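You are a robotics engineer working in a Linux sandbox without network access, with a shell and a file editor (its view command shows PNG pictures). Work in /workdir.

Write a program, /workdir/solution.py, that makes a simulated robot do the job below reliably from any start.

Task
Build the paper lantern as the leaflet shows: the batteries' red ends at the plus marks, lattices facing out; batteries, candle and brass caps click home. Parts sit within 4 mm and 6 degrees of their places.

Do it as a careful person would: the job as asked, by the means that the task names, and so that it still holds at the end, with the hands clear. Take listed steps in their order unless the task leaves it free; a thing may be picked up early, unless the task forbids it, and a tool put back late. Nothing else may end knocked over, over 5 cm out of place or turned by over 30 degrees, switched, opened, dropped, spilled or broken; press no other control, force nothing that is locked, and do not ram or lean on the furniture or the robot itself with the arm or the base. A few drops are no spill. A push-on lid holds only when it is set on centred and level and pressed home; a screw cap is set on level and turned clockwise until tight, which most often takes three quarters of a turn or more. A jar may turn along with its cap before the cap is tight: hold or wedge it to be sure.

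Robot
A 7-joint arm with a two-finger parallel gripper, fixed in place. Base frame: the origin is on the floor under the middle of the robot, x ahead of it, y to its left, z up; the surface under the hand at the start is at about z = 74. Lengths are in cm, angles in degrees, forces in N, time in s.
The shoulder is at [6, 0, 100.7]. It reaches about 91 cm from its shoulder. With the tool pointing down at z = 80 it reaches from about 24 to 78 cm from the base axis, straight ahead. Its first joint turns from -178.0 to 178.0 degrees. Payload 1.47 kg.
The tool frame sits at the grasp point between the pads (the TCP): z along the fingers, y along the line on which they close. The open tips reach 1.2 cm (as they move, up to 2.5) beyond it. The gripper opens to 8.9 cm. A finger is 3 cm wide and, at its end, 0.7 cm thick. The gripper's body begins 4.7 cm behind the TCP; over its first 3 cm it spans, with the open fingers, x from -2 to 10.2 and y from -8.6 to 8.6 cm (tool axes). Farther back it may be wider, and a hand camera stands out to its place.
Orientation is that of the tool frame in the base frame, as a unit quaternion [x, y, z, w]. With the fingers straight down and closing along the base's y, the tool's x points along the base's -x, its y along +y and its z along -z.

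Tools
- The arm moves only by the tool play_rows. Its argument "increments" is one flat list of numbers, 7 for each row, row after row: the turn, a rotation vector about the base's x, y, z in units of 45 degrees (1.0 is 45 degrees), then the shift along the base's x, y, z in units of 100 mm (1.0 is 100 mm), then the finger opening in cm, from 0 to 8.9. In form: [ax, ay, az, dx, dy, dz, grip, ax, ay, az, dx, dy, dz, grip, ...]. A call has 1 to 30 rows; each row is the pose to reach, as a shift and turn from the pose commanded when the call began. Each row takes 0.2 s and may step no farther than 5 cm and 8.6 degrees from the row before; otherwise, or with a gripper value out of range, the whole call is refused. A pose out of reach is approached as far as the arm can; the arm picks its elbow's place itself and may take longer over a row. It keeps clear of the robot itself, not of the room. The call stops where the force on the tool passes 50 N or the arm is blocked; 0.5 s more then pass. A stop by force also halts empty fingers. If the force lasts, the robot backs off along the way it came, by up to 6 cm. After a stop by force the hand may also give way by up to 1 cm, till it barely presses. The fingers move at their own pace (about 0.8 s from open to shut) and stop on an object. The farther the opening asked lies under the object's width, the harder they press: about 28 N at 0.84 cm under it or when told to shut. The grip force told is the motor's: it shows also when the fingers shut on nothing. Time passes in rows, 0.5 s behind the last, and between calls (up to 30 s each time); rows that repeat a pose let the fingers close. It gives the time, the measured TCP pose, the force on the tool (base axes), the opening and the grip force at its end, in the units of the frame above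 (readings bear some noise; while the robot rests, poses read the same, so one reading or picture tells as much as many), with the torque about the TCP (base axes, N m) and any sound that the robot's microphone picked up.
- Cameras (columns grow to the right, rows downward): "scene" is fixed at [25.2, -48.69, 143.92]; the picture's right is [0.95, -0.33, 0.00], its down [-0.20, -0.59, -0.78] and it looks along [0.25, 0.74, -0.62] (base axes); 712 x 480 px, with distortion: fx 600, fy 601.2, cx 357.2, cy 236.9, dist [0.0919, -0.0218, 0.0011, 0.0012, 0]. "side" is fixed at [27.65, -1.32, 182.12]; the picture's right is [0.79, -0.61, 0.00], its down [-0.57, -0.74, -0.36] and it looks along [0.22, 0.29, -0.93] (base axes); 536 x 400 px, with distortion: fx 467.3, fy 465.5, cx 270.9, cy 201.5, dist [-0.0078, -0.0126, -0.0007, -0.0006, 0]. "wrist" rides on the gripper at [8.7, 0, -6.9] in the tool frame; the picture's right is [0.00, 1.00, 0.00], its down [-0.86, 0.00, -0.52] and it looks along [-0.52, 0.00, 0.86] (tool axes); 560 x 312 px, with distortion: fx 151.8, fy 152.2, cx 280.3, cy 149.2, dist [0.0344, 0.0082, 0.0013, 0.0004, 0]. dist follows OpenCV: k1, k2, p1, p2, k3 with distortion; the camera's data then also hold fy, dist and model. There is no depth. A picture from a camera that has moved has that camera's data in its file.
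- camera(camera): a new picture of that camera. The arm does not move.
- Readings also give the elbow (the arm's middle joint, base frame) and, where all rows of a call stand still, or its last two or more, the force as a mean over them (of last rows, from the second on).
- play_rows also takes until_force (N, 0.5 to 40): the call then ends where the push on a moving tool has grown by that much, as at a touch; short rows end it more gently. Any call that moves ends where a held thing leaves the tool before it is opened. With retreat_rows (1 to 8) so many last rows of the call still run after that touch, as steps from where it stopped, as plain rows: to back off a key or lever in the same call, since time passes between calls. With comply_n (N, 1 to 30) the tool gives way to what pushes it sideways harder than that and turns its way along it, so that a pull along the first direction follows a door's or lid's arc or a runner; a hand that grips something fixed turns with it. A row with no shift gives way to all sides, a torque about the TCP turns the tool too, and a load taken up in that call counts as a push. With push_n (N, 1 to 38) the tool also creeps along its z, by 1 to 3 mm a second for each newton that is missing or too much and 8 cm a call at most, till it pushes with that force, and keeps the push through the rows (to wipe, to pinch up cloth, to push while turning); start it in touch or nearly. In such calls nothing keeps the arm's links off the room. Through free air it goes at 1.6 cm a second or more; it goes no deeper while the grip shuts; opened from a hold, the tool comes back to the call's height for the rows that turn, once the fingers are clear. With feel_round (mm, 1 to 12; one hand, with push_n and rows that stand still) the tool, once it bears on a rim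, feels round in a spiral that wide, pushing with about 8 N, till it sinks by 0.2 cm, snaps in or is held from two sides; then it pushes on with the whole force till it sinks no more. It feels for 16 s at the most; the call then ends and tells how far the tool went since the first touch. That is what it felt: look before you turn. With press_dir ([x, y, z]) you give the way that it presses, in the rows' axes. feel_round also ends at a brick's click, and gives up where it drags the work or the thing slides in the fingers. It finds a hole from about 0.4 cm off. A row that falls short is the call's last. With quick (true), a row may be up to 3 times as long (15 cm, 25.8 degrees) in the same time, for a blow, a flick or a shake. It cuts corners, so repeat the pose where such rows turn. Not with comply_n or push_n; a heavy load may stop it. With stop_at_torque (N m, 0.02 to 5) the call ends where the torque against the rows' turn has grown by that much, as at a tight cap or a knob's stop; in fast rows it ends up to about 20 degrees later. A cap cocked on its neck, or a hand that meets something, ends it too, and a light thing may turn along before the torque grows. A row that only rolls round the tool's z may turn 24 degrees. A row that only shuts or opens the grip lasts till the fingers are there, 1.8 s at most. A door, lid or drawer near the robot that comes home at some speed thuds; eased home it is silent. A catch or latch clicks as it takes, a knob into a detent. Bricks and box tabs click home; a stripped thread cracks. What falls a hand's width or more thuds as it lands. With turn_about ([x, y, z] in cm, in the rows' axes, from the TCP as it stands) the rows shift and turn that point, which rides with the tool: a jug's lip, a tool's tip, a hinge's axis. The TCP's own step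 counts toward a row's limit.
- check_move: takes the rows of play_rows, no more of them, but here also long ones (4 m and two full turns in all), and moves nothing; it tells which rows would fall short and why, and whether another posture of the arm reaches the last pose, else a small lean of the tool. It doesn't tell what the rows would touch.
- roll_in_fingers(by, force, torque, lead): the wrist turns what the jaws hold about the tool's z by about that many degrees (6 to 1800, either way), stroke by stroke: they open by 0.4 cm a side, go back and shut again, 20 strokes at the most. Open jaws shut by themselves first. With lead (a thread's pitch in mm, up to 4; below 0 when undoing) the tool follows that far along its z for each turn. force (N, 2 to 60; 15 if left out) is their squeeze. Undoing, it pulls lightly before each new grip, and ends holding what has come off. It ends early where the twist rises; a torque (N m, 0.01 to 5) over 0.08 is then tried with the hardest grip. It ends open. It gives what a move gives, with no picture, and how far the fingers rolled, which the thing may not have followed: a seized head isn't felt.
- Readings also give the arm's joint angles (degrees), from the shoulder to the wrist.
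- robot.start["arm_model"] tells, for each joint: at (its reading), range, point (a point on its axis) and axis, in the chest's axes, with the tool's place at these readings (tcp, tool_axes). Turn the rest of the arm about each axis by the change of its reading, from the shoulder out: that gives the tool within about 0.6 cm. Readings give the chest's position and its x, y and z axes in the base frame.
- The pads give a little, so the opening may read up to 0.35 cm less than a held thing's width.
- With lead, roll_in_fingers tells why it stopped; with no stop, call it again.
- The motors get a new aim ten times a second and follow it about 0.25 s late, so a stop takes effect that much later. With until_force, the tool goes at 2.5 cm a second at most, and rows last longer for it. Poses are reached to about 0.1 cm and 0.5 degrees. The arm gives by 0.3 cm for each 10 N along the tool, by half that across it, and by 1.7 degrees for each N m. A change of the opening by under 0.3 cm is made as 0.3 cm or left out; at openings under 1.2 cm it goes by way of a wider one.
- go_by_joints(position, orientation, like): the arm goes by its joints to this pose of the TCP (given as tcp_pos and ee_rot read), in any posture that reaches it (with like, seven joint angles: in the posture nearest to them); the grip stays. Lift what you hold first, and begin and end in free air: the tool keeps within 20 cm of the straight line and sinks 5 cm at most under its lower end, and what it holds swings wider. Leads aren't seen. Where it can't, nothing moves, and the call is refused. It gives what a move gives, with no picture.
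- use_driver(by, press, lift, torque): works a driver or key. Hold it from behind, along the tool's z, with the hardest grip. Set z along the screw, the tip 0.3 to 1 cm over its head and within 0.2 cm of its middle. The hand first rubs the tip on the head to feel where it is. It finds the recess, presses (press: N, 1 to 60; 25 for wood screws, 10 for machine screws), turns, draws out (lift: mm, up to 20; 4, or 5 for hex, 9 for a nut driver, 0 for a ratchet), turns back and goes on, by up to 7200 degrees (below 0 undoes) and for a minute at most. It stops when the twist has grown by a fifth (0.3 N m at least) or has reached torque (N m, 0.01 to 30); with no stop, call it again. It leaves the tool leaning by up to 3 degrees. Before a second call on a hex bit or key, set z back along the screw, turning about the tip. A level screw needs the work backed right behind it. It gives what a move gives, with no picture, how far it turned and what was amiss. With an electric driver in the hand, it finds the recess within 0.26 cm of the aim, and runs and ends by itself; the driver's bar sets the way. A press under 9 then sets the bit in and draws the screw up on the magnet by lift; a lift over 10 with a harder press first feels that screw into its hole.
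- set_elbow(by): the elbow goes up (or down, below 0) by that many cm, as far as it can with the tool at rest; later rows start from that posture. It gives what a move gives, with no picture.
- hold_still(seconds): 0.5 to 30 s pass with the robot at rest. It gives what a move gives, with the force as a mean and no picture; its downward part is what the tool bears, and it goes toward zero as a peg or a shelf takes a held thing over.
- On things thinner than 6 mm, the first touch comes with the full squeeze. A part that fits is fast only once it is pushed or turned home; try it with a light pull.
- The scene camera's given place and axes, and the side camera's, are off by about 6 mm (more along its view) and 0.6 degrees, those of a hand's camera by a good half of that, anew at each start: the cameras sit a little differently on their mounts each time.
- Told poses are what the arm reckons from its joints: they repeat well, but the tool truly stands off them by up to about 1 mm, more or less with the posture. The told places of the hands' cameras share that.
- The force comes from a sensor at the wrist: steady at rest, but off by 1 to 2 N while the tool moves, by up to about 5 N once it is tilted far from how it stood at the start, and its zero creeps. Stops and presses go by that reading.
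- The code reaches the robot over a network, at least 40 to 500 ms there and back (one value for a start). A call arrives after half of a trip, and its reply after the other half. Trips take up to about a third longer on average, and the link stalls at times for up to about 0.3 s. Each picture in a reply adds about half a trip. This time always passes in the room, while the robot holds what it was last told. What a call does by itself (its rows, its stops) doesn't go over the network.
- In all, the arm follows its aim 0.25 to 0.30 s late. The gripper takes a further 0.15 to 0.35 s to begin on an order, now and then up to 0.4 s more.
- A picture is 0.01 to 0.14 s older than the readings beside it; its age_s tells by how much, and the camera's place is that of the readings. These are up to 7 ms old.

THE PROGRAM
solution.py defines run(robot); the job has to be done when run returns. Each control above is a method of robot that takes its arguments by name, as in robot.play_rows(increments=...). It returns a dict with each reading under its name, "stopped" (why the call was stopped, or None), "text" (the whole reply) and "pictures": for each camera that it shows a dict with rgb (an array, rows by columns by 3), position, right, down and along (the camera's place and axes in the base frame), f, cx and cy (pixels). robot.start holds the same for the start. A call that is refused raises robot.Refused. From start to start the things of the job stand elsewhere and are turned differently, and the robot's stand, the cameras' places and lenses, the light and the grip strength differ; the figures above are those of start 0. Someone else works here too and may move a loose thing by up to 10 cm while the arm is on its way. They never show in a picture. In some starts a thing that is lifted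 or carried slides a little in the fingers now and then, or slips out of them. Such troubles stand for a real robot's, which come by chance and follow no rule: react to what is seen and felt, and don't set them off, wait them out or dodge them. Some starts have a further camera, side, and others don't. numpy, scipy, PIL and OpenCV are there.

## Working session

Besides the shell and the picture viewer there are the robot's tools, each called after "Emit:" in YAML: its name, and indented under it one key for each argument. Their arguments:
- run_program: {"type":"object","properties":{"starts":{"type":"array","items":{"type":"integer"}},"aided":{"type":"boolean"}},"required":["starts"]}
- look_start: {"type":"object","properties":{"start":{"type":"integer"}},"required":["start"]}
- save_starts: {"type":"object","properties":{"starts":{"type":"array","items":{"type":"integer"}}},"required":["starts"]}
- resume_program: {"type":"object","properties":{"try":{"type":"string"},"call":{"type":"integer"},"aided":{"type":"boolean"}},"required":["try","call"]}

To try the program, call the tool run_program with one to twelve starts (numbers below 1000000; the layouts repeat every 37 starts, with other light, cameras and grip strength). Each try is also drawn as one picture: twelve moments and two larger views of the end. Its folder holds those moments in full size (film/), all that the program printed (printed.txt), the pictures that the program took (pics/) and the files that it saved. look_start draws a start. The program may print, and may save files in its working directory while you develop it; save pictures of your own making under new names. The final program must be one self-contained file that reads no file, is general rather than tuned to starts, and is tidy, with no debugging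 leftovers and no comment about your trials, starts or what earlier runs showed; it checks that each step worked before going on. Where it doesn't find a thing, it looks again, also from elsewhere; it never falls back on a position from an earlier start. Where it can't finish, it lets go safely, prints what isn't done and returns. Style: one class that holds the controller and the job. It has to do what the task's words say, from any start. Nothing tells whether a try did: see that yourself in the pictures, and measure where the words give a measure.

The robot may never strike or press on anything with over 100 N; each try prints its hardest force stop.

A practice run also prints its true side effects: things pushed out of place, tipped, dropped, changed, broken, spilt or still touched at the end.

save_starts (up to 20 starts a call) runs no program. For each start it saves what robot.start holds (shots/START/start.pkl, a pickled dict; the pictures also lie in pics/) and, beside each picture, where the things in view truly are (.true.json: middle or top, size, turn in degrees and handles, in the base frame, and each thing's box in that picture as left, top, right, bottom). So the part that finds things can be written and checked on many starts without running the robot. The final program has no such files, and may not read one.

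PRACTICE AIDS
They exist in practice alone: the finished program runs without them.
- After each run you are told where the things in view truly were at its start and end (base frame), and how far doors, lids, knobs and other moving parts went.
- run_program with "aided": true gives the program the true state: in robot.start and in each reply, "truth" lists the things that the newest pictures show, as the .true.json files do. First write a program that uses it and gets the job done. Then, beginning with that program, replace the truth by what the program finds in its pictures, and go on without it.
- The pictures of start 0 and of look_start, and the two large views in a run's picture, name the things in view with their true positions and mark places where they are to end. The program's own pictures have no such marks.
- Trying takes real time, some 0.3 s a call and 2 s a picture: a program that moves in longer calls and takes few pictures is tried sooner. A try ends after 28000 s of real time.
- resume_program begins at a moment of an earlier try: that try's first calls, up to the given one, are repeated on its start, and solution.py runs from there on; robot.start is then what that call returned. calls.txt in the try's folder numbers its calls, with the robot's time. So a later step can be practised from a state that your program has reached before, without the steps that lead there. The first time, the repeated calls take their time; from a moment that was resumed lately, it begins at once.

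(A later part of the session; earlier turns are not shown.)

```bash
cd /workdir && cat src/m_builder.py | head -520
```

```text
# ---------------------------------------------------------------- the builder

# The middle and half the width of the area that is searched.
WORKSPACE = (40, 10), 75
# Radius, height and azimuths of the rounds of first pictures.
SWEEPS = ((44, 114, (75, 35, -5, -45)), (52, 110, (95, 55, 15, -25, -65)), (38, 112, (85, 60, 30, 0, -30, -55)))
# How far the arm yields sideways for each newton.
GIVE = 0.015
# How high a part stands over its seat before it clicks, and how far a seated part may seem to be off.
DETENT, SEATED = 0.2, 0.45
# The offsets that are tried in turn: for rails on their pins, for panels at their grooves, for all other parts.
SWAYS = (0.6, 0.9, 1.1, 1.1, 1.3, 1.1, 1.3, 1.1)
ACROSS = (0, 0.09, -0.09, 0, 0.18, -0.18, 0.05, -0.05, 0.27, -0.27)
SEARCH_PATTERN = [(0, 0)] + [(r * np.cos(a), r * np.sin(a)) for r, count in ((0.15, 6), (0.3, 10))
                             for a in np.arange(count) * 2 * np.pi / count]


class LanternBuilder:
    """Moves the arm, keeps track of the things on the table and builds the lantern."""

    def __init__(self, robot):
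        self.robot = robot
        self.working_on = self.latched = None
        self.pictures = self.searches = 0
        self.read(robot.start)
        self.aim, self.asked = self.tool, min(self.opening, WIDEST)
        self.camera = self.fix = np.eye(4)
        self.casts = [colour_cast(robot.start["pictures"]["wrist"]["rgb"])]
        self.things, self.steps = [], leaflet_steps()
        self.table = self.plinth = self.held = None

    # ------------------------------------------------------------ moving

    def read(self, reply):
        self.reply = reply
        self.tool = pose(Rotation.from_quat(reply["ee_rot"]).as_matrix(), reply["tcp_pos"])
        self.force, self.opening = np.array(reply["ft_force"], float), reply["grip_width"]
        self.joints = np.array(reply["joint angles"], float)
        for sound in re.findall("snap|click|pop", reply["text"]):
            self.latched = None if sound == "pop" else self.working_on

    def play(self, rows, opening=None, **options):
        """Runs through tool poses and tells whether the arm got to the last of them."""
        self.asked = self.asked if opening is None else float(np.clip(opening, 0, WIDEST))
        while rows:
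            count = 1
            while count < min(len(rows), 30) and apart(self.aim, rows[count])[1] < 120:
                count += 1
            sent, rows = rows[:count], rows[count:]
            increments = [np.r_[rotation_between(self.aim, T) / 45, (T - self.aim)[:3, 3] / 10, self.asked]
                          for T in sent]
            self.read(self.robot.play_rows(increments=np.ravel(increments).tolist(), **options))
            halted = bool(self.reply["stopped"]) or "out of reach" in self.reply["text"]
            if "on the row's line" in self.reply["text"]:
                way = [blend(A, B, share) for A, B in zip([self.aim] + sent, sent) for share in np.linspace(0, 1, 11)]
                self.aim = min(way, key=lambda T: np.linalg.norm((T - self.tool)[:3, 3]))
            else:
                self.aim = self.tool if halted else sent[-1]
            if apart(self.aim, self.tool)[0] > 0.3 + 0.08 * np.linalg.norm(self.force):
                self.aim, halted = self.tool, True
            if halted:
                return False
        return True

    def line(self, goal, step=2.0, opening=None, **options):
        return self.play(straight_leg(self.aim, goal, step), opening, **options)

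    def rise(self, height, step=2.0):
        return self.line(moved(self.aim, height * Z), step)

    def set_fingers(self, opening):
        self.play([self.aim] * 2, opening)

    def others(self, *items):
        """All things but these and the one in the hand."""
        left_out = [item.number for item in items] + ([self.held.item.number] if self.held else [])
        return [other for other in self.things if other.number not in left_out]

    def load(self, opening=None):
        if self.held:
            return hand_load(self.opening, self.held.item.model, self.held.grip)
        return hand_load(max(self.opening, opening or 0))

    def place_about_axis(self):
        """The aim in polar terms, its twist counted the way the wrist is wound."""
        place = to_polar(self.aim)
        if abs(place[5]) > 120 and place[5] * self.joints[6] > 0:
            place[5] -= 360 * np.sign(place[5])
        return place

    def follow_route(self, goal, opening=None):
        rows = route(self.place_about_axis(), goal, self.load(opening), room_of(self.others()))
        if rows is None:
            raise RuntimeError("there is no way for the hand")
        arrived = self.play(rows, opening)
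        self.check_hold()
        return arrived

    def swing_to(self, goal, like):
        """Goes to a pose by the joints, in a posture like the given one; tells whether that could be done."""
        try:
            self.read(self.robot.go_by_joints(position=goal[:3, 3].tolist(), like=np.array(like, float).tolist(),
                                              orientation=Rotation.from_matrix(goal[:3, :3]).as_quat().tolist()))
        except self.robot.Refused:
            return False
        self.aim = goal if apart(goal, self.tool)[0] < 0.25 else self.tool
        self.check_hold()
        return True

    def straighten_arm(self):
        """Brings the elbow, which wanders as the arm moves, back over the middle of the arm."""
        start, room = self.place_about_axis(), room_of(self.others())
        free = [p for p in (raised(start, start[2] + up) for up in range(0, 40, 4))
                if gap(from_polar(p), self.load(), room, 6) > 5]
        if free and free[0][2] > start[2]:
            self.follow_route(free[0])
        place = self.place_about_axis()
        posture = [place[0], self.joints[1], 0, self.joints[3], 0, self.joints[5], -place[5]]
        if self.joints[5] < 0 or not self.swing_to(self.aim, posture):
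            self.rise(max(0, 108 - self.aim[2, 3]))
            self.swing_to(from_polar((place[0], 42, 112, 0, 0, 0)), [place[0], 0, 0, 100, 0, 80, 0])

    def travel(self, goal, opening=None):
        """Goes to a pose, over whatever stands in the way."""
        if goal is None:
            raise RuntimeError("there is no place for the hand")
        for again in (False, True):
            if again or abs(self.joints[2]) > 50 or self.joints[5] < 0:
                self.straighten_arm()
            arrived = self.follow_route(to_polar(goal), opening)
            distance, angle = apart(self.tool, goal)
            if 0.13 < distance < 0.6 and angle < 3 and not self.reply["stopped"]:
                self.note("resync", None, round(distance, 2), round(angle, 1))  #DEV
                self.aim = self.tool
                arrived = self.line(goal)
            if arrived:
                return
            self.note("SHORT", None, self.reply["stopped"], np.round(apart(self.aim, goal), 1), self.joints)  #DEV
        raise RuntimeError("the arm did not get where it was sent")

    # ------------------------------------------------------------ looking

    def snap(self):
        picture = self.robot.camera(camera="wrist")["pictures"]["wrist"]
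        if self.plinth is None:
            self.casts.append(colour_cast(picture["rgb"]))
        view = make_view(picture, self.tool, self.opening, np.median(self.casts, axis=0))
        self.pictures += 1
        self.camera = blend(self.camera, inverse(self.tool) @ view.told, 1 / self.pictures)
        view.tool, view.fix = view.told @ inverse(self.camera), self.fix
        if self.held:
            self.held.item.pose = view.tool @ self.held.grip
        self.seen(view, picture)  #DEV
        return view

    def look_at(self, point, distance, twist=None, earlier=()):
        self.travel(vantage(np.array(point), distance, self.aim, self.load(), self.others(), twist, earlier))
        return self.snap()

    def look_round(self, point, distance, count=2):
        views = []
        for _ in range(count):
            views.append(self.look_at(point, distance, earlier=views))
        return views

    def screens(self, *items):
        """The things that may hide these from the camera."""
        return [other for other in self.things if not other.lost and all(other is not item for item in items)]

    def carried(self, item):
        return [other for other in self.things if other.carrier is item]

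    def move(self, item, T):
        """Notes a new pose for a thing and for all that it carries."""
        change = (on_table(item.model, T) if is_large(item.model) else T) @ inverse(item.pose)
        for other in [item] + self.carried(item):
            other.pose = change @ other.pose

    def set_lost(self, item, lost):
        for other in [item] + self.carried(item):
            other.lost, other.views = lost, []

    def collect(self, model, views, centre, half):
        """Searches the views for the things of a model that are lost or not yet known."""
        known = [item for item in self.things if item.model is model]
        lost = [item for item in known if item.lost]
        wanted = next(count for kind, count in STOCK if kind is model) - len(known) + len(lost)
        for result in search(model, views, self.screens(), self.table, centre, half, wanted) if wanted else ():
            if lost:
                item = lost.pop(np.argmin([apart(other.pose, result.pose)[0] for other in lost]))
            else:
                item = thing(model, result.pose)
                self.things += [item] + [thing(part, item.pose @ T, item) for part, T in RACKED.get(model.name, ())]
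            self.move(item, result.pose)
            self.set_lost(item, False)
            item.views = result.views
            self.note("found", result)  #DEV

    def sweep(self, radius, height, azimuths):
        views = []
        for azimuth in sorted(azimuths, reverse=bool(bearing(self.aim[:3, 3] - SHOULDER) > 15)):
            T = from_polar((azimuth, radius, height, 0, -20, 0))
            if gap(T, self.load(), room_of(self.others())) > 1.5:
                self.travel(T)
                views.append(self.snap())
        return views

    def survey(self):
        """Finds the table, the large things on it and as many of the small ones as show."""
        self.rise(max(0, 110 - self.aim[2, 3]))
        views = []
        for radius, height, azimuths in SWEEPS:
            views += self.sweep(radius, height, azimuths)
            self.table, self.things = table_outline(views, *WORKSPACE), []
            for model, _ in STOCK[:4] if self.table is not None else ():
                self.collect(model, views, *WORKSPACE)
            if sum(is_large(item.model) for item in self.things) == 4:
                break
        else:
            raise RuntimeError("the plinth, the mats and the leaflet were not all found")
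        self.plinth = next(item for item in self.things if item.model is PLINTH)
        self.calibrate()
        for view in views:
            view.fix = self.fix
        for mat in [item for item in self.things if is_mat(item)]:
            close = []
            for x in (8, -8):
                close.append(self.look_at(apply(mat.pose, (x, -9, 0)), 27, earlier=close))
            mat.views = mat.views + close
            views += close
        for item in self.things:
            if is_large(item.model) and item is not self.plinth:
                self.refit(item, item.views, (0.5, 0.5, 0.03, 0.1, 0.1, 2))
        for model, _ in STOCK[4:9]:
            self.collect(model, views, *WORKSPACE)

    def calibrate(self):
        """Finds how the camera sits on the hand from views of the plinth from all sides."""
        for _ in range(4):
            T, others = self.plinth.pose, self.screens(self.plinth)
            views = [self.look_at(T[:3, 3], distance, twist)
                     for twist, distance in ((-110, 19), (-20, 30), (15, 17), (110, 19))]
            for reaches in ((12, 10, 8, 6, 4, 3), (8, 6, 4, 3, 2, 1.5, 1.5, 1.5)):
                T = fit(PLINTH, on_table(PLINTH, T), views, (1, 1, 0.03, 0.1, 0.1, 3), others, reaches,
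                        camera_spread=(0.4, 0.4, 0.6, 0.5, 0.5, 0.5)).pose
            self.note("calibrated", fit_level(PLINTH, T, views, [0.01] * 6, others, (1.5,)), np.round([agreement(PLINTH, T, view, others) for view in views], 2), vec(views[0].fix))  #DEV
            if min(agreement(PLINTH, T, view, others) for view in views) > 0.38:
                self.fix = views[0].fix
                return self.move(self.plinth, T)
            self.find_again(self.plinth)
        raise RuntimeError("the plinth could not be measured")

    def refit(self, item, views, spread):
        """Measures a thing anew whose pose is nearly known; tells whether it is there."""
        model, others = item.model, self.screens(item)
        results = [fit_level(model, item.pose @ turn(X, lean), views, spread, others, (5, 4, 3, 2, 1.5, 1.5))
                   for lean in (LEANS if model in PANELS else (0,))]
        result = max(results, key=lambda other: other.worth + 0.05 * (other is results[0]))
        shifted = fits_round(model, item.pose, views, spread, others, (0.5, 1.1))
        result = max([result] + shifted, key=lambda other: other.score + 0.05 * (other is result))
        newest = agreement(model, result.pose, views[-1], others)
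        self.note("refit", result, round(newest, 2), apply(result.pose, item.model.middle) - middle_of(item), rotation_between(item.pose, result.pose))  #DEV
        if newest < 0.25 or newest < 0.55 and result.colour < 0.25:
            return False
        self.move(item, result.pose)
        item.views = views[-3:]
        return True

    def relocate(self, item, views, afresh=False):
        """Measures a part in views of which the last is new; tells whether it is still there."""
        if item.carrier is not None:
            return self.refit(item, views, IN_RACK)
        model, others = item.model, self.screens(item)
        result = locate(model, item.pose, views, others)
        if afresh:
            result = reconsidered(result, item, others)
        newest, alone = agreement(model, result.pose, views[-1], others), locate(model, result.pose, views[-1:], others)
        drift = np.linalg.norm(np.subtract(*project(views[-1], [middle_of(result), middle_of(alone)])))
        self.note("locate", result, getattr(result, "bars", ""), f"new {newest:.2f} alone {alone.score:.2f} {drift:.1f} up {result.pose[2, 2]:.2f}", apply(result.pose, item.model.middle) - middle_of(item))  #DEV
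        if newest < 0.28 or not convincing(result) or alone.score > newest + 0.2 and drift > 4:
            if afresh or not convincing(alone) or misfit(model, alone.pose, item.pose) > 0.7:
                return False
            result, views = alone, views[-1:]
        item.pose, item.views = twin_near(model, result.pose, item.pose), views[-3:]
        return True

    def measure_plinth(self, views, farthest=1.2):
        """Measures the plinth with all that is built on it; tells whether it is there."""
        plinth, parts = self.plinth, self.carried(self.plinth)
        model = joined(PLINTH, [(part.model, inverse(plinth.pose) @ part.pose) for part in parts])
        others, results = self.screens(plinth, *parts), []
        for radius in np.arange(0, farthest + 0.1, 0.4):
            results += [fit(model, moved(plinth.pose, by), views, (0.4, 0.4, 0.03, 0.1, 0.1, 2), others)
                        for by in ring(radius, 0, max(1, round(12 * radius)))]
            result = max(results, key=lambda other: other.score)
            if result.score > 0.48:
                break
        self.note("plinth", judged(result, views, others), len(results), (result.pose - plinth.pose)[:3, 3], round(rotation_between(plinth.pose, result.pose)[2], 1))  #DEV
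        stayed = misfit(PLINTH, result.pose, plinth.pose) < 0.3
        if result.score < (0.25 if stayed else 0.36) or result.seen < 200:
            return False
        self.move(plinth, result.pose)
        return True

    def try_haunts(self, item):
        """Whether a lost part is back where it was taken, or in the seat that it was being taken to."""
        model, others = item.model, self.screens(item)
        for T, carrier in item.haunts[:1] + item.haunts[1:][-1:]:
            if np.linalg.norm((apply(T, model.middle) - middle_of(item))[:2]) < 8:
                views = self.look_round(apply(T, model.middle), 17 + model.radius / 2)
                result = best_of(result for lean in (LEANS if model in PANELS else (0,)) for result in fits_round(
                    model, T @ turn(X, lean), views, IN_RACK, others, (0, 0.5, 1.1), (0, -15, 15)))
                if model in PANELS and misfit(model, result.pose, T) > 0.6:
                    result, carrier = locate(model, result.pose, views, others), None
                self.note("haunt", result, round(misfit(model, result.pose, T), 2))  #DEV
                if convincing(result) and misfit(model, result.pose, T) < (0.6 if carrier else 3.5):
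                    item.pose, item.carrier, item.lost, item.views = result.pose, carrier, False, views
                    return True
        return False

    def find_again(self, item):
        """Looks for a thing that is not where it was: first round about that place, then everywhere."""
        self.set_lost(item, True)
        if item.carrier is not None and not self.held:
            with contextlib.suppress(RuntimeError):
                self.find_again(item.carrier)
            self.set_lost(item.carrier, False)
            if self.refit(item, [self.look_at(middle_of(item), 22)], IN_RACK):
                return
            item.carrier, item.lost = None, True
        if self.try_haunts(item):
            return
        centre, views = np.r_[middle_of(item)[:2], MAT_TOP], []
        for distance in (32, 26, 26):
            views.append(self.look_at(centre, distance + 8 * is_large(item.model), earlier=views))
            if len(views) > 1:
                self.collect(item.model, views, centre, 14 + item.model.radius)
                if not item.lost:
                    return
        self.search_table(item.model)
        if item.lost:
            raise RuntimeError(f"a {item.model.name} was not found again")

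    def find_plinth(self):
        """Finds the plinth anew; only a pose that also fits all that is built on it counts."""
        plinth, before = self.plinth, self.plinth.pose
        if self.measure_plinth(self.look_round(before[:3, 3], 34), 2.4):
            return
        try:
            self.find_again(plinth)
            if not self.measure_plinth(self.look_round(plinth.pose[:3, 3], 30)):
                raise RuntimeError("the plinth was not found again")
        except RuntimeError:
            self.move(plinth, before)
            self.set_lost(plinth, False)
            raise

    def search_table(self, model):
        """Looks over the whole table for the missing things of a model, each time from other places."""
        self.searches += 1
        before = sum(item.model is model for item in self.screens())
        for radius, height, step in ((42, 110, 32), (58, 102, 24), (36, 104, 32)):
            azimuths = np.arange(self.searches * 0.38 % 1 * step - 70, 104, step)
            self.collect(model, self.sweep(radius, height, azimuths), *WORKSPACE)
            if sum(item.model is model for item in self.screens()) > before:
                return

    def inspect(self, item):
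        """Takes a close look at a part, and finds it again if it has gone."""
        last_known, item.examined = item.pose, True
        for _ in range(3):
            if item.lost:
                self.find_again(item)
            point, distance = middle_of(item), 15.5 + item.model.radius / 2
            if item.carrier:
                views = self.look_round(point, distance + 3, 1)
            else:
                views = self.look_round(point, distance, 3 if item.model in (POST, *PANELS) else 2)
            if self.relocate(item, views, afresh=True):
                return
            item.pose, item.lost = item.pose if item.carrier else last_known, True
        raise RuntimeError(f"a {item.model.name} could not be made out")

    # ------------------------------------------------------------ holding

    def check_hold(self):
        """Notes whether the held part has left the fingers, or has worked its way to their edge."""
        held = self.held
        if held and (self.opening < self.asked + 0.2 or "left the tool" in self.reply["text"]):
            T, self.held = self.tool @ held.grip, None
            held.item.pose = moved(T, (TABLE - apply(T, held.item.model.corners)[:, 2].min()) * Z)
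            held.item.lost = True
            raise RuntimeError(f"a {held.item.model.name} slipped out of the fingers")
        if held and self.opening < held.width - 0.25:
            held.width, held.shaky = self.opening, True

    def measure_hold(self, view):
        """Measures how the part lies between the pads, where it may have slid or swung; gives the fit."""
        held, model = self.held, self.held.item.model
        anchor = apply(held.grip, held.manner.anchor)
        T, pivot = view.tool @ held.grip, view.tool @ shift(*anchor)
        depth = tip_reach(self.opening) - apply(held.grip, held.manner.contacts)[:, 2].min()
        spins, play = ((-24, -12, 0, 12, 24), 6) if model is ROOF else ((0,), 0.3)
        result = fit(model, T, [view], (0.15, 0.01, 0.06, 0.2, 2, 0.3), (), (4, 3, 2, 1.5, 1.5), pivot)
        starts = [moved(pivot, -drop * Z) @ turn(Y, swing) @ turn(Z, spin)
                  for drop in np.arange(0, np.clip(depth, 0, 4) + 0.5, 0.42)
                  for swing in (-18, -8, 0, 8, 18) for spin in spins]
        spread = (0.15, 0.01, 0.3, 0.2, 4, play)
        slid = [fit(model, start @ inverse(pivot) @ T, [view], spread, (), (6, 4, 3, 2, 1.5), start)
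                for start in starts]

        def merit(other):
            return other.score * min(1, 1.1 * other.seen / (result.seen + 1))

        best = max(slid, key=lambda other: merit(other) - 0.004 * apart(other.pose, T)[1])
        self.note("hold", judged(result, [view], ()), vec(inverse(pivot) @ result.pose @ inverse(T) @ pivot)[::2], f"| alt {best.score:.2f} n{best.seen:.0f}", vec(inverse(pivot) @ best.pose @ inverse(T) @ pivot)[::2], self.opening)  #DEV
        if merit(best) - 0.004 * apart(best.pose, T)[1] > result.score + 0.08:
            result = best
            self.note("slid", judged(result, [view], ()), vec(inverse(pivot) @ result.pose @ inverse(T) @ pivot)[::2])  #DEV
        held.grip = straightened(inverse(view.tool) @ result.pose, held.manner)
        held.item.pose = view.tool @ held.grip
        return judged(result, [view], ())

    def has_slid(self, allowed=0.6):
        """Whether the held part lies much otherwise than when the fingers closed on it."""
        held = self.held
        distance, angle = apart(held.taken @ shift(*held.manner.anchor), held.grip @ shift(*held.manner.anchor))
        return distance > allowed or angle > 2.5 or held.shaky

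    def pick(self, item, plan):
        """Takes a thing as planned and lifts it; tells whether the plan still fitted it."""
        planned = item.pose @ plan.grasp
        self.travel(standoff(item, planned), plan.opening)
        if not self.relocate(item, item.views + [self.snap()]):
            item.lost = True
            self.inspect(item)
            return False
        tool = item.pose @ plan.grasp
        distance, angle = apart(planned, tool)
        if distance > 0.6 or angle > 7:
            return False
        before, close = standoff(item, tool), tool @ shift(z=-0.6)
        self.line(before)
        self.play(straight_leg(before, close, 0.4) + straight_leg(close, tool, 0.15), until_force=5)
        if apart(self.tool, tool)[0] > 0.25:
            self.line(before)
            raise RuntimeError(f"the fingers met something at a {item.model.name}")
        self.set_fingers(plan.manner.thinnest - 0.9)
        if not plan.manner.thinnest - 0.3 < self.opening < plan.manner.width + (0.3 if plan.manner.cost else 0.11):
            self.set_fingers(plan.opening)
            self.line(before)
            raise RuntimeError(f"the fingers did not get hold of a {item.model.name}")
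        grip = straightened(inverse(self.tool) @ item.pose, plan.manner)
        self.held = SimpleNamespace(item=item, grip=grip, taken=grip, manner=plan.manner, origin=item.pose,
                                    width=min(self.opening, plan.manner.thinnest), shaky=False)
        item.haunts, item.carrier, item.views = [(item.pose, item.carrier)], None, []
        self.rise(lift_of(item) + 1.5, 0.8)
        self.check_hold()
        seen = self.measure_hold(self.snap())
        if self.held.shaky or seen.score < 0.4 and seen.colour < 0.1:
            self.held.grip = grip
            self.put_back()
            raise RuntimeError(f"a {item.model.name} was badly held")
        return True

    def let_go(self, rise):
        """Opens the fingers a little and draws them up."""
        held, self.held = self.held, None
        held.item.pose = self.tool @ held.grip
        self.set_fingers(held.manner.width + RELEASE)
        self.rise(rise, 1.2)

    def lower(self, goal, force=4.0, step=0.1):
        """Goes slowly to a pose or to a touch before it; gives the height that is left."""
        self.line(goal, step, until_force=force)
        self.check_hold()
        return self.tool[2, 3] - goal[2, 3]

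    def touch_down(self, place):
        """Lowers the held thing until it bears on something, with the tool at about this pose."""
        self.travel(moved(place, HOVER * Z))
        if self.lower(moved(place, 0.7 * Z), 4, 0.5) > 0.3:
            self.rise(0.5)
        self.lower(moved(place, -1.0 * Z), 3, 0.08)

    def square_up(self, stand):
        """Lets the held panel settle on its lower edge between loosened fingers, and takes it anew, upright."""
        held = self.held
        held.manner, panel = FROM_TOP, self.tool @ held.grip
        panel = flat(*panel[:2, 3], stand[2, 3], bearing(panel[:3, 0]))
        upright = panel @ shift(z=held.manner.anchor[2]) @ turn(X if held.grip[0, 0] > 0 else Y, 180)
        self.set_fingers(held.manner.width + RELEASE)
        self.play(straight_leg(self.aim, upright, 0.4, 3), until_force=6)
        self.set_fingers(held.manner.width - 0.9)
        panel = inverse(self.tool) @ panel
        self.rise(HOVER, 0.8)
        self.check_hold()
        view, spread = self.snap(), (0.3, 0.01, 0.03, 0.2, 0.2, 0.3)
        result = max((fit(held.item.model, view.tool @ panel @ shift(x), [view], spread, (), (4, 3, 2, 1.5, 1.5))
                      for x in np.arange(-1.5, 1.6, 0.25)), key=lambda other: other.score)
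        self.note("squared", judged(result, [view], ()), vec(inverse(view.tool @ panel) @ result.pose))  #DEV
        held.grip = held.taken = straightened(inverse(view.tool) @ result.pose, held.manner)
        held.origin, held.width, held.shaky = stand, self.opening, False

    def set_aside(self, plan):
        """Puts the held thing on a free place; a panel, which can't stand alone, is only taken anew there."""
        item, corners = self.held.item, self.held.item.model.corners

        def place():
            T = plan.goal @ inverse(self.held.grip)
            if np.ptp(apply(plan.goal, corners)[:, 2]) < 13:
                T = pose(plan.place[:3, :3], (plan.place @ inverse(self.held.grip @ plan.grasp))[:3, 3])
            ground, lowest = (apply(at, corners)[:, 2].min() for at in (plan.goal, T @ self.held.grip))
            return moved(T, (ground - lowest) * Z)

        self.travel(moved(place(), HOVER * Z))
        self.measure_hold(self.snap())
        self.touch_down(place())
```

```bash
cd /workdir && sed -n 520,840p src/m_builder.py
```

```text
        self.touch_down(place())
        item.moves, item.examined, item.haunts = item.moves + 1, False, [(plan.goal, None)]
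        if item.model in PANELS:
            return self.square_up(plan.goal)
        self.let_go(HOVER + 2)
        item.pose = plan.goal

    def put_back(self):
        """Lets the held thing go where it was taken."""
        if self.held:
            self.touch_down(self.held.origin @ inverse(self.held.grip))
            self.let_go(HOVER + 2)

    # ------------------------------------------------------------ mounting

    def enter(self, seat_tool, seat):
        """Feels round a seat until the held part dips into it; gives the tool's pose at the seat."""
        depth, first = min(0.7, seat.entry - 0.05), 2 * seat.tries % 7
        for offset in SEARCH_PATTERN[first:] + SEARCH_PATTERN[:first]:
            T = moved(seat_tool, (*offset, 0))
            if self.lower(moved(T, (seat.entry + 0.35) * Z), 5, 0.5) > 0.3:
                break
            left = self.lower(moved(T, (seat.entry - depth) * Z))
            self.note("probe", None, np.round(offset, 2), round(left, 2), vec(self.tool @ inverse(self.aim))[3:], (self.tool - self.aim)[:3, 3], self.force)  #DEV
            if left < depth - (0.35 if seat.entry > 1 else 0.05):
                return T
            self.line(moved(T, (seat.entry + 0.35) * Z))
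        raise RuntimeError(f"a {seat.model.name} did not go into its seat")

    def enter_grooves(self, panel):
        """Dips one lower corner of the held panel into its groove, then the other; gives the tool's pose at the seat.

        The panel then weaves on its way down, so that a post which it has only pushed aside falls back over it.
        """
        side = np.sign(self.held.grip[0, 0])
        corner, to_tool = shift(side * 5.45), inverse(self.held.grip)

        def at(height, along, lean, first, second):
            slant = turn(Z, np.degrees(side * (first - second) / 10.9)) @ turn(Y, side * lean)
            return panel @ shift(side * along, first, 12 + height) @ corner @ slant @ inverse(corner) @ to_tool

        for first in ACROSS:
            if self.lower(at(0.35, -0.12, 4.5, first, 0), 4, 0.5) > 0.3:
                raise RuntimeError("a panel met something over its grooves")
            left = self.lower(at(-0.5, -0.12, 4.5, first, 0), 3, 0.08)
            self.note("corner A", None, first, round(left, 2), apply(inverse(panel) @ self.tool @ self.held.grip, [(side * 5.45, 0, 0), (-side * 5.45, 0, 0)]).ravel(), self.force, self.reply["ft_torque"])  #DEV
            if left < 0.2:
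                break
            self.line(at(0.35, -0.12, 4.5, first, 0))
        else:
            raise RuntimeError("a panel did not go into its first groove")
        for second, along in zip(ACROSS, itertools.cycle((0.15, 0.25, 0.25))):
            self.line(at(-0.5, along, 4.5, first, second))
            self.play(straight_leg(self.aim, at(-0.55, along, 0, first, second), 1, 0.45), until_force=3)
            corners = apply(inverse(panel) @ self.tool @ self.held.grip, [(side * 5.45, 0, 0), (-side * 5.45, 0, 0)])
            self.note("corner B", None, second, corners.ravel(), self.force, self.reply["ft_torque"], bool(self.reply["stopped"]))  #DEV
            if corners[1, 2] < 11.7:
                weave = [(0.3 * np.sin(a), -0.7 - a / 3.5) for a in np.linspace(0, 4 * np.pi, 17)]
                self.play([at(height, 0, 0, across, across) for across, height in weave], until_force=6)
                return panel @ to_tool
            self.line(at(-0.5, along, 4.5, first, second))
        raise RuntimeError("a panel did not go into its second groove")

    def work_in(self, T, seat):
        """Lowers the held part to its seat, with small circles where it may hang on an edge; gives the height left."""
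        least, most = WORKING.get(seat.key[0], (0, 4))
        x, y = self.plinth.pose[:3, 0], self.plinth.pose[:3, 1] * (seat.model is not BATTERY)
        for count, radius in enumerate((0.2, 0.3, 0.45, 0.6, None)):
            left = self.lower(moved(T, -0.3 * Z), 4) - 0.3
            self.note("lowered", None, round(left, 2), self.force)  #DEV
            if count == most or count >= least and left < 0.2:
                return left
            centre = moved(T, (left - 0.15) * Z)
            circles = [moved(centre, radius * (np.cos(a) * x + np.sin(a) * y)) for a in np.linspace(0, 4 * np.pi, 13)]
            self.play(circles + [centre])

    def interlock(self, T):
        """Sways the held rail on its pins under a light push until its notches take; gives the height left.

        The posts lean along with it, so the circles have to be wide before one rail slides on the other.
        """
        for count, radius in enumerate((*SWAYS, None)):
            left = self.lower(moved(T, -0.4 * Z), 4) - 0.4
            self.note("lowered", None, round(left, 2), self.force)  #DEV
            if 0.12 < left < 0.5:
                left = self.lower(moved(T, -0.8 * Z), 10, 0.15) - 0.8
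                self.note("lowered", None, f"H{left:.2f}", self.force)  #DEV
            if left < 0.18 or radius is None:
                return left
            centre, angles = moved(T, (left - 0.25) * Z), (-1) ** count * np.linspace(0, 2.4 * np.pi, 30)
            radii = radius * np.minimum(1, np.minimum(np.arange(30), np.arange(30)[::-1]) / 3)
            circles = np.c_[radii * np.cos(angles), radii * np.sin(angles), np.zeros(30)]
            self.play([moved(centre, self.plinth.pose[:3, :3] @ offset) for offset in circles])
            self.note("swayed", None, radius, round(self.tool[2, 3] - T[2, 3], 2), self.force, self.reply["ft_torque"])  #DEV

    def sits(self, item, seat, views):
        """Whether the views show a part in its seat, ready to be pressed home if it has to click."""
        self.measure_plinth(views)
        model, others = item.model, self.screens(item)
        T = moved(self.plinth.pose @ seat.pose, DETENT * (model.name in PRESSING) * Z)
        guesses = ((0, 0, 0), (0.6, 0, 0), (0.3, 0.4, 0), (0.3, -0.4, 0), (0.4, 0, 9), (0.4, 0, -9))
        results = [fit_level(model, moved(T, up * Z) @ turn(Y, np.degrees(slant / model.radius)) @ turn(X, roll), views,
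                             (0.2, 0.2, 0.15, 2, 2, 2), others, (4, 3, 2, 1.5, 1.5)) for up, slant, roll in guesses]
        benefit = 0.18 if model.name in PRESSING else 0.05
        result = max(results, key=lambda other: other.score + benefit * (other is results[0]))
        self.note("check", result, round(misfit(model, result.pose, T), 2), apply(result.pose, model.middle) - apply(T, model.middle), np.round([r.score for r in results], 2))  #DEV
        item.pose = result.pose
        return result.score > 0.3 and result.colour > 0.25 and misfit(model, result.pose, T) < SEATED

    def press_home(self, item, seat):
        """Presses a part down with the finger tips until it clicks."""
        top, opening = PRESSING[item.model.name]
        point, room = (self.plinth.pose @ seat.pose)[:3, 3] + top * Z, room_of(self.others(item))
        poses = [hand_pose(point + tip_reach(opening) * Z, bearing(self.plinth.pose[:3, 0]) + k * 90) for k in range(4)]
        T = min(poses, key=lambda T: strain(T) + apart(T, self.aim)[1] / 100
                + 9 * (gap(T, hand_load(opening), room) < LEAST_GAP))
        self.travel(moved(T, 3 * Z), opening)
        for _ in range(3):
            self.line(moved(T, 1.2 * Z))
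            self.lower(moved(T, -0.2 * Z), 5, 0.15)
            touch = self.aim
            while item is not self.latched and self.force[2] < 39 and self.aim[2, 3] > T[2, 3] - 2.6:
                deeper = np.clip((42 - self.force[2]) / 30, 0.12, 0.3)
                if not self.line(moved(self.aim, np.r_[GIVE * self.force[:2], -deeper]), 0.2):
                    break
            self.note("pressed", None, item is self.latched, round(self.tool[2, 3] - T[2, 3], 2), self.force, self.opening)  #DEV
            self.play(straight_leg(self.aim, touch, 0.4) + straight_leg(touch, moved(T, 3 * Z), 1.5))
            if item is self.latched:
                return
        raise RuntimeError(f"a {item.model.name} did not click home")

    def hover(self, plan):
        """Brings the held part over its seat, by what the camera shows of both; gives the fit of the part."""
        def wanted():
            return moved(self.plinth.pose @ plan.goal @ inverse(self.held.grip), plan.rise * Z)

        for _ in range(4):
            self.travel(wanted())
            view = self.snap()
            seen = self.measure_hold(view)
            if not self.measure_plinth([view]):
                self.find_plinth()
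                raise RuntimeError("the plinth was not where it had been")
            distance, angle = apart(self.aim, wanted())
            if distance < 0.5 and angle < 3:
                break
        return seen

    def insert(self, goal, seat):
        """Works the held part into its seat."""
        model = seat.model
        T = self.enter_grooves(goal) if model in PANELS else self.enter(goal @ inverse(self.held.grip), seat)
        if self.tool[2, 3] > T[2, 3] + 1.7:
            self.lower(moved(T, 0.8 * Z), 5, 0.3)
        left = self.interlock(T) if model is RAIL else self.work_in(T, seat)
        if left > 0.8:
            raise RuntimeError(f"a {model.name} stuck on its way down")

    def secure(self, item, seat):
        """Notes a part that sits in its seat as built, after pressing it home if it has to click."""
        if item.model.name in PRESSING and item is not self.latched:
            self.press_home(item, seat)
        item.pose, item.carrier, seat.part = self.plinth.pose @ seat.pose, self.plinth, item

    def mount(self, plan):
        """Carries the held part to its seat and puts it in."""
        item, seat = self.held.item, plan.seat
        item.haunts.insert(0, (self.plinth.pose @ seat.pose, None))
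        well_seen = self.hover(plan).score > 0.55
        if self.held.shaky or item.model in PANELS and self.has_slid(3 if well_seen else 0.6):
            raise RuntimeError(f"a {item.model.name} has slid in the fingers")
        goal = self.plinth.pose @ plan.goal
        try:
            self.insert(goal, seat)
        except RuntimeError:
            self.rise(max(1, goal[2, 3] + plan.rise - (self.aim @ self.held.grip)[2, 3]) if self.held else 4, 1.0)
            self.check_hold()
            raise
        finally:
            seat.tries += 1
        self.let_go(7)
        if not (self.sits(item, seat, [self.snap()])
                or self.sits(item, seat, self.look_round(middle_of(item), 18 + item.model.radius))):
            self.inspect(item)
            measured = item.pose
            if not self.sits(item, seat, item.views):
                item.pose = measured
                raise RuntimeError(f"a {item.model.name} does not sit in its place")
        self.secure(item, seat)

    # ------------------------------------------------------------ the job

    def plan_for(self, item, seats):
        plans = (best_plan(item, seats, self.plinth, self.things, self.table, self.held, slack) for slack in (0, 0.15))
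        return next(filter(None, plans), None)

    def deliver(self, plan, seats):
        """Takes the held part where the plan says; after a mishap it tries anew, then sets the part down."""
        item = self.held.item
        for attempt in range(9):
            try:
                if plan.seat:
                    self.mount(plan)
                else:
                    self.set_aside(plan)
                take_anew = False
            except RuntimeError:
                self.note("MISHAP", None, __import__("sys").exc_info()[1])  #DEV
                if not self.held:
                    raise
                item.shunned += [plan.place] * (not self.has_slid())
                patience = 0 if item.model in PANELS else 3 if item.model is POST else 1
                take_anew = attempt > patience or self.held.shaky or item.model in PANELS and self.has_slid()
            plan = self.held and (take_anew and self.plan_for(item, []) or self.plan_for(item, seats))
            if not plan:
                break
            self.note("replan", None, plan.seat and plan.seat.key, f"cost {plan.cost:.1f} tilt {tilt_of(plan.place):.0f}", plan.place[:3, 3])  #DEV
        self.put_back()

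    def choose(self, seats):
        """The loose part to take next for some seats; one that lies on the plinth comes first."""
        model = seats[0].model

        def rank(item):
            in_the_way = np.abs(apply(inverse(self.plinth.pose), middle_of(item))[:2]).max() < 8
            distance = reach_to(middle_of(item))
            return item.failures - 3 * in_the_way, -distance if model in PANELS else distance

        for _ in range(3):
            loose = [item for item in self.things if item.model is model and item.carrier is not self.plinth]
            if model is RAIL:
                for item in loose:
                    if not item.examined:
                        with contextlib.suppress(RuntimeError):
                            self.inspect(item)
                loose = sorted(loose, key=lambda item: -item.pose[2, 2] * seats[0].pose[2, 2])[:len(seats)]
            if loose:
                return min(loose, key=rank)
            self.search_table(model)
        raise RuntimeError(f"no {model.name} was found")

    def fetch(self, item, seats):
        """One attempt at putting a part into one of the seats, or at making it ready for that."""
        item.failures += 1
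        self.working_on = item
        self.inspect(item)
        for seat in seats:
            if item.failures % 3 and misfit(item.model, item.pose, self.plinth.pose @ seat.pose) < SEATED:
                return self.secure(item, seat)
        for _ in range(3):
            plan = self.plan_for(item, seats)
            if plan is None and has_fallen(item):
                item.pose = item.pose @ UPENDED
                plan = self.plan_for(item, seats)
            if plan is None:
                return self.make_room(item, seats)
            self.note("plan", None, item.model.name, plan.seat and plan.seat.key, f"cost {plan.cost:.1f} open {plan.opening:.1f} gap {plan.gap:.2f} tilt {tilt_of(item.pose @ plan.grasp):.0f}/{tilt_of(plan.place):.0f}", vec(plan.grasp))  #DEV
            tool = item.pose @ plan.grasp
            try:
                taken = self.pick(item, plan)
            except RuntimeError:
                item.shunned.append(tool)
                raise
            if taken:
                item.failures = 0
                scooped = item.model in PANELS and plan.manner.cost
                return self.deliver(scooped and self.plan_for(item, []) or plan, seats)

    def make_room(self, item, seats):
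        """Sets aside a neighbour that keeps the hand from a part."""
        def distance(other):
            return np.linalg.norm(middle_of(other) - middle_of(item))

        near = [other for other in self.others(item)
                if other.carrier is not self.plinth and not is_large(other.model) and other.model not in PANELS
                and distance(other) < 9 + other.model.radius + item.model.radius]
        for other in sorted(near, key=distance) if seats else ():
            if best_plan(item, seats, self.plinth, self.others(other), self.table):
                self.note("MAKING ROOM", None, item.model.name, other.model.name)  #DEV
                return self.fetch(other, [])
        raise RuntimeError(f"there is no way to take a {item.model.name}")

    def build(self):
        if self.plinth is None:  #DEV
            self.survey()  #DEDENT
        for name, seats in self.steps:
            for _ in range(5 * len(seats) + 6):
                free = [seat for seat in seats if seat.part is None]
                if free:
                    self.checkpoint(name)  #DEV
                    item = self.choose(free)
                    try:
                        self.fetch(item, free)
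                    except RuntimeError:
                        self.note("TROUBLE", None, __import__("sys").exc_info()[1])  #DEV
                        if self.held or item.failures > 7:
                            raise
            if any(seat.part is None for seat in seats):
                raise RuntimeError(f"the {name} are not all in place")

    def withdraw(self):
        """Takes the hand up and away, empty."""
        if self.held:
            self.let_go(2)
        self.follow_route(raised(self.place_about_axis(), 110))

    def run(self):
        for task in (self.build, self.put_back, self.withdraw):
            try:
                task()
            except (RuntimeError, self.robot.Refused) as trouble:
                print("Stopped:", trouble)
        missing = [name for name, seats in self.steps if any(seat.part is None for seat in seats)]
        print("Not done: " + ", ".join(missing) if missing else "The lantern is built.")


def run(robot):
    LanternBuilder(robot).run()
```

```bash
cd /workdir && cat src/d_find.py
```

```text
# ---------------------------------------------------------------- finding things

# Cells per cm in the maps of the table.
MAP_SCALE = 3
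# How far a pose may be off, along and about three axes, in the different kinds of fit.
ROUGH, LOOSE, RESTING = (0.7, 0.7, 0.4, 10, 10, 15), (0.4, 0.4, 0.3, 5, 5, 6), (0.4, 0.4, 0.02, 0.4, 0.4, 6)
FLAT, IN_RACK = (2, 2, 0.05, 0.2, 0.2, 5), (0.3, 0.3, 0.04, 1.5, 1.5, 2)
NUMBERS = itertools.count()


def thing(model, T, carrier=None):
    """Something on the table; one that sits in a carrier (a mat or the plinth) moves with it."""
    return SimpleNamespace(number=next(NUMBERS), model=model, pose=T, carrier=carrier,
                           lost=False, examined=False, views=[], haunts=[], shunned=[], failures=0, moves=0)


def middle_of(item):
    return apply(item.pose, item.model.middle)


def is_mat(item):
    return item.model.name in RACKED


def twin_near(model, T, reference):
    """The pose among those that look the same which is nearest to the reference."""
    R = T[:3, :3].T @ reference[:3, :3]
    roll = np.degrees(np.arctan2(R[1, 0] - R[0, 1], R[0, 0] + R[1, 1]))
    step = 360 / model.twins
    return T @ turn(Z, roll if model.twins == ROUND else step * round(roll / step))


def misfit(model, A, B):
    """How far any corner of a model is from one pose to the other."""
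    return np.linalg.norm(apply(twin_near(model, A, B), model.corners) - apply(B, model.corners), axis=1).max()


def is_large(model):
    return model.radius > 11


def on_table(model, T):
    """A large thing's pose, made level and put down on the table."""
    return flat(*T[:2, 3], TABLE - model.corners[:, 2].min(), bearing(T[:3, 0]))


def overlap(a, b):
    """Whether two things take up the same room."""
    cores = [(apply(inverse(q.pose) @ p.pose, np.vstack([group for _, group in p.model.colours])), q)
             for p, q in ((a, b), (b, a))]
    return any(depth_in(body, points).max() > -0.1 for points, q in cores for body in q.model.solids)


def ground_height(points, things):
    """The height of the table, mat or plinth under each point."""
    points = np.atleast_2d(points)
    height = np.full(len(points), TABLE)
    for item in things:
        if is_mat(item) or item.model is PLINTH:
            local = apply(inverse(item.pose), np.c_[points[:, :2], np.full(len(points), item.pose[2, 3] - 0.4)])
            height = np.where(depth_in(item.model.solids[0], local) > 0, np.maximum(height, item.pose[2, 3]), height)
    return height


def uncovered(view, others):
    """A mask of the pixels that show neither the hand nor a known thing other than a mat."""
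    mask = np.ones(view.smooth.shape[:2], np.uint8)
    screens = [(hand_solids(view.opening), view.tool)] + [(o.model.solids, o.pose) for o in others if not is_mat(o)]
    for solids, T in screens:
        to_camera = inverse(camera_of(view)) @ T
        for body in solids:
            local = apply(to_camera, body.skin)
            local = local[local[:, 2] > 0.5]
            if len(local) > 2:
                cv2.fillConvexPoly(mask, cv2.convexHull(np.round(to_pixels(view, local)).astype(np.int32)), 0)
    return cv2.erode(mask, np.ones((3, 3))).astype(np.float32)


def map_points(centre, half, height):
    steps = np.arange(-half, half, 1 / MAP_SCALE)
    x, y = np.meshgrid(centre[0] + steps, centre[1] + steps)
    return np.dstack([x, y, np.broadcast_to(height, x.shape)])


def overhead(views, points, names, others):
    """Maps of some materials at a grid of points, drawn from all views that show them."""
    maps = {name: np.full(points.shape[:2], 0.002, np.float32) for name in names}
    weight = np.full(points.shape[:2], 0.01, np.float32)
    for view in views:
        local = apply(inverse(camera_of(view)), points).astype(np.float32)
        pixels = to_pixels(view, local)
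        trust = in_frame(view, pixels) * sample(uncovered(view, others), pixels) * 900 / (local ** 2).sum(2)
        weight += trust
        for name in names:
            maps[name] += trust * sample(view.materials[name], pixels) / 255
    return {name: maps[name] / weight for name in names}


def table_outline(views, centre, half):
    """The corners of the table top, as far as the views show it."""
    points = map_points(centre, half, TABLE)
    maps = overhead(views, points, ("table", "pale"), [])
    top = cv2.morphologyEx((maps["table"] + maps["pale"] > 0.6).astype(np.uint8), cv2.MORPH_OPEN, np.ones((4, 4)))
    count, labels, stats, _ = cv2.connectedComponentsWithStats(top)
    if count < 2:
        return None
    found = points[labels == 1 + stats[1:, cv2.CC_STAT_AREA].argmax()]
    return cv2.convexHull(found[:, :2].astype(np.float32))


def proposals(model, views, others, table, centre, half, count):
    """The places and turns on the table where the views look most like the model's plan."""
    points = map_points(centre, half, TABLE)
    ground = ground_height(points.reshape(-1, 3), others).reshape(points.shape[:2])
    points[..., 2] = (TABLE if is_large(model) else ground) + model.plan_z
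    names = {material for material, *_ in model.plan}
    maps = overhead(views, points, names, [other for other in others if "wood" in names or other.model is not PLINTH])
    top = np.zeros(points.shape[:2], np.uint8)
    cv2.fillConvexPoly(top, np.round((table - points[0, 0, :2]) * MAP_SCALE).astype(np.int32), 1)
    in_reach = reach_to(points) < 88
    possible = cv2.dilate(top, np.ones((7, 7))) * (ground == TABLE if is_large(model) else in_reach)
    maps = {name: values * possible for name, values in maps.items()}
    size = max(np.hypot(np.abs(xs).max(), np.abs(ys).max()) for _, xs, ys, _ in model.plan)
    steps = np.arange(-np.ceil(size * MAP_SCALE), np.ceil(size * MAP_SCALE) + 1) / MAP_SCALE
    grid = np.dstack(np.meshgrid(steps, steps, 0))
    best, best_yaw = np.full(top.shape, -1.0), np.zeros(top.shape)
    whole = 360 if model in (BATTERY, LEAFLET) else 180
    for yaw in np.linspace(0, whole, int(whole * min(size, 10) / 50) + 1, endpoint=False):
        x, y, _ = apply(turn(Z, -yaw), grid).transpose(2, 0, 1)
        kernels = dict.fromkeys(maps, 0)
        for material, xs, ys, weight in model.plan:
            inside = (x >= xs[0]) & (x <= xs[1]) & (y >= ys[0]) & (y <= ys[1])
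            kernels[material] = kernels[material] + weight * inside / inside.sum()
        score = sum(cv2.filter2D(maps[name], -1, kernels[name], borderType=cv2.BORDER_CONSTANT) for name in maps)
        best_yaw[score > best] = yaw
        best = np.maximum(best, score)
    found = []
    while len(found) < count and best.max() > 0.3:
        at = np.unravel_index(best.argmax(), best.shape)
        found.append(flat(*points[at][:2], points[at][2] - model.plan_z, best_yaw[at]))
        best[np.linalg.norm(points[..., :2] - points[at][:2], axis=2) < max(1.5, min(size / 2.5, 8))] = -1
    return found


def window_poses(model, view):
    """The poses of a panel that would explain the four-sided patches of its paper's colour in a view."""
    lens = np.vstack([np.c_[np.diag(view.focal), view.centre], Z])
    window, paper = np.c_[np.sign(CORNERS) * (4.45, 4.9), np.zeros(4)], view.materials[model.face[0][0]]
    for size in (3, 5):
        mask = cv2.morphologyEx(np.uint8(paper > 127), cv2.MORPH_CLOSE, np.ones((size, size)))
        for patch in cv2.findContours(mask, cv2.RETR_LIST, cv2.CHAIN_APPROX_SIMPLE)[0]:
            if cv2.contourArea(patch) > 120 and len(cv2.convexHull(patch)) > 3:
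                corners = np.float32(cv2.approxPolyN(patch, 4)).reshape(4, 2)
                for first in (0, 1):
                    _, *solutions = cv2.solvePnPGeneric(window, np.roll(corners, first, 0), lens, view.dist,
                                                        flags=cv2.SOLVEPNP_IPPE)
                    for spin, place, miss in zip(*solutions):
                        if miss < 0.06 * np.sqrt(cv2.contourArea(patch)):
                            seen = nudge(np.r_[place.ravel(), np.degrees(spin.ravel())])
                            yield camera_of(view) @ seen @ turn(X, 90) @ shift(z=-5.9)


def panel_proposals(model, views, others, centre, half, count):
    """The poses, lying, leaning or standing, in which the views look most like a panel that is not yet known."""
    known, results = [other for other in others if other.model in PANELS], []
    for T in (T for view in views for T in window_poses(model, view)):
        middle, lowest = apply(T, model.middle), apply(T, model.corners)[:, 2].min()
        if (np.linalg.norm(middle[:2] - centre[:2]) < half and TABLE - 3 < lowest < TABLE + 16
                and all(np.linalg.norm(middle - middle_of(other)) > 2.5 for other in known)):
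            results.append(fit_level(model, T, nearest_views(model, T, views, others), ROUGH, others, (8, 6, 4, 3, 2)))
    return [result.pose for result in sorted(results, key=lambda result: -result.worth)[:count]]


def nearest_views(model, T, views, others):
    """The three views that show the most of a model at a pose."""
    return sorted(views, key=lambda view: -len(visible_edges(view, model, T, others))
                  / np.linalg.norm(camera_of(view)[:3, 3] - T[:3, 3]))[:3]


def judged(result, views, others):
    """Adds to a fit how well its colours agree, and its worth as a whole."""
    result.views, result.colour = views, colour_match(result.model, result.pose, views, others)
    result.worth = result.score * (0.25 + 0.75 * result.colour)
    return result


def heights_above(points, others):
    """How far each point lies above the table or whatever else is under it."""
    under = np.full(len(points), TABLE)
    for body in [placed(other.pose, body) for other in others for body in other.model.solids]:
        if np.linalg.norm((points - body.middle)[:, :2], axis=1).min() < body.radius:
            up = np.where(np.abs(body.planes[:, 2]) < 1e-9, 1e-9, body.planes[:, 2])
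            z = -(points[:, :2] @ body.planes[:, :2].T + body.planes[:, 3]) / up
            top, bottom = np.where(up > 0, z, np.inf).min(1), np.where(up < 0, z, -np.inf).max(1)
            under = np.where((top > bottom) & (top < points[:, 2] + 0.35), np.maximum(under, top), under)
    return points[:, 2] - under


def settled(model, T, others):
    """The pose to which a thing sinks and tips if it is let go just there."""
    middle = apply(T, model.middle)
    points = apply(T, np.vstack([model.points, model.corners]))
    tips = spots(np.arange(-8, 8.1, 0.5), np.arange(-8, 8.1, 0.5), [0])
    drops = (heights_above(points, others) + np.radians(tips) @ np.cross(points - middle, Z).T).min(1)
    k = np.argmax(drops - 1e-3 * np.abs(tips).sum(1))
    return shift(*(middle - drops[k] * Z)) @ nudge(np.r_[0, 0, 0, tips[k]]) @ shift(*-middle) @ T


def agreement(model, T, view, others):
    """How well one view shows a model's edges at this very pose."""
    return fit(model, T, [view], [0.01] * 6, others, (1.5,)).score


def fit_level(model, T, views, spread, others, reaches=(4, 3, 2, 1.5)):
    """A judged fit; the spread is given for the base's axes through the model's middle."""
    return judged(fit(model, T, views, spread, others, reaches, shift(*apply(T, model.middle))), views, others)


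def best_of(results):
    return max(results, key=lambda result: result.worth)


def fits_round(model, T, views, spread, others, radii, yaws=(0,)):
    """Fits that start on rings round a pose, and turned from it about the vertical."""
    return [fit_level(model, T @ shift(*by) @ turn(T[2, :3], yaw), views, spread, others, (5, 4, 3, 2, 1.5, 1.5))
            for radius in radii for by in ring(radius, 0, 4 if radius else 1) for yaw in yaws]


def locate(model, T, views, others):
    """Measures a loose thing: the fit is shaken out of false minima, then set on what carries it."""
    best = fit_level(model, T, views, LOOSE, others)
    for _ in range(3):
        sight = unit(apply(best.pose, model.middle) - camera_of(views[-1])[:3, 3])
        rival = best_of(fit_level(model, moved(best.pose, by * axis), views, LOOSE, others)
                        for axis in (*best.pose[:3, :3].T, sight) for by in (-0.9, -0.45, 0.45, 0.9))
        best, gain = best_of([best, rival]), rival.worth - best.worth
        if gain < 0.03:
            break
    resting = best_of(fit_level(model, settled(model, moved(best.pose, -by * sight), others), views, RESTING, others)
                      for by in (0, 0.6))
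    resting = fit_level(model, settled(model, resting.pose, others), views, RESTING, others)
    return resting if resting.worth > 0.88 * best.worth and resting.seen > 0.6 * best.seen else best


def rolled_right(result, others):
    """The fit of a post with its grooves turned the way that accounts for the most edges."""
    rivals = [fit_level(POST, result.pose @ turn(Z, roll), result.views, RESTING, others) for roll in range(0, 360, 90)]
    return max(rivals, key=lambda rival: (rival.score - 0.4) * rival.seen)


def faced_right(result, others):
    """The fit of a loose panel with its higher end for the top, and its lattice on the side that shows bars."""
    grid, T = spots(np.arange(-3.5, 3.6, 0.1), [0], (3.8, 4.8, 7, 8)), result.pose
    points, wrong = apply(T, grid), 0
    for view in result.views:
        eye, pixels = camera_of(view)[:3, 3], project(view, points)
        shown = in_frame(view, pixels) & ~hidden_from(eye, points, screens_for(view, result.model, T, others))
        if shown.mean() > 0.4:
            light = np.log(sample(view.smooth, pixels[shown])[:, 0] + 8)
            bars = abs(np.mean((light - light.mean()) * np.exp(2j * np.pi * grid[shown, 0] / 1.78)))
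            wrong += unit(eye - middle_of(result)) @ T[:3, 1] * np.clip(bars / 0.012 - 1, -1, 1) * shown.mean()
            result.bars = getattr(result, "bars", []) + [round(bars, 3)]  #DEV
    result.pose = T @ turn(Z, 180 * (wrong > 0)) @ (UPENDED if T[2, 2] < 0 else np.eye(4))
    return result


def identify(model, plan, views, others):
    """The best fit among all the ways in which the model may rest under a plan's pose."""
    spread, reaches = (FLAT, (8, 6, 4, 3, 2)) if is_large(model) else (ROUGH, (5, 3, 2))
    tried = [fit_level(model, plan @ lie, views, spread, others, reaches) for lie in model.lies]
    tried.sort(key=lambda result: -result.worth)
    best = best_of(fit_level(model, result.pose, views, spread, others, (3, 2, 1.5, 1.5)) for result in tried[:3])
    return best if is_large(model) else locate(model, best.pose, views, others)


def reconsidered(result, start, others):
    """A fit, or a better one among the other ways in which the thing may rest there or where it was expected."""
    if result.model in PANELS:
        rivals = search(result.model, result.views, others, None, middle_of(start), 5, 1)
        return faced_right(best_of([result] + rivals), others)
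    for _ in range(3):
        rival = identify(result.model, plan_under(start, others), result.views, others)
        result = rival if rival.worth > 1.03 * result.worth else result
        if result.score > 0.7 or np.linalg.norm((middle_of(result) - middle_of(start))[:2]) < 0.12:
            break
        start = result
    return rolled_right(result, others) if result.model is POST else result


def convincing(result):
    """Whether a fit shows enough of the model, and that well enough, to be the thing itself."""
    large = is_large(result.model)
    least = 0.2 if large else 0.3 if result.model in (CAP, CANDLE) else 0.44
    like = result.worth > least and result.colour > (0.25 if large else 0.35)
    pale_rail = result.model is RAIL and result.score > 0.62 and result.colour > 0.2
    return (like or pale_rail) and result.seen > 18 * min(result.model.radius, 6)


def search(model, views, others, table, centre, half, wanted):
    """Up to so many things of one model that the views show and that are not among the others."""
    plans = (panel_proposals(model, views, others, centre, half, wanted + 2) if model in PANELS
             else proposals(model, views, others, table, centre, half, wanted + 3))
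    found = [identify(model, plan, nearest_views(model, plan @ model.lies[0], views, others), others) for plan in plans]
    chosen = []
    for result in sorted(filter(convincing, found), key=lambda r: -r.worth):
        if not any(overlap(result, other) for other in chosen + list(others) if other.model is model):
            chosen.append(result)
    return chosen[:wanted]


def plan_under(item, others):
    """The pose of the plan that belongs to a resting thing."""
    middle = middle_of(item)
    lengthwise = item.pose[:3, 2 if item.model.twins == ROUND or item.model is POST else 0]
    return flat(*middle[:2], ground_height(middle, others)[0], bearing(lengthwise))
```

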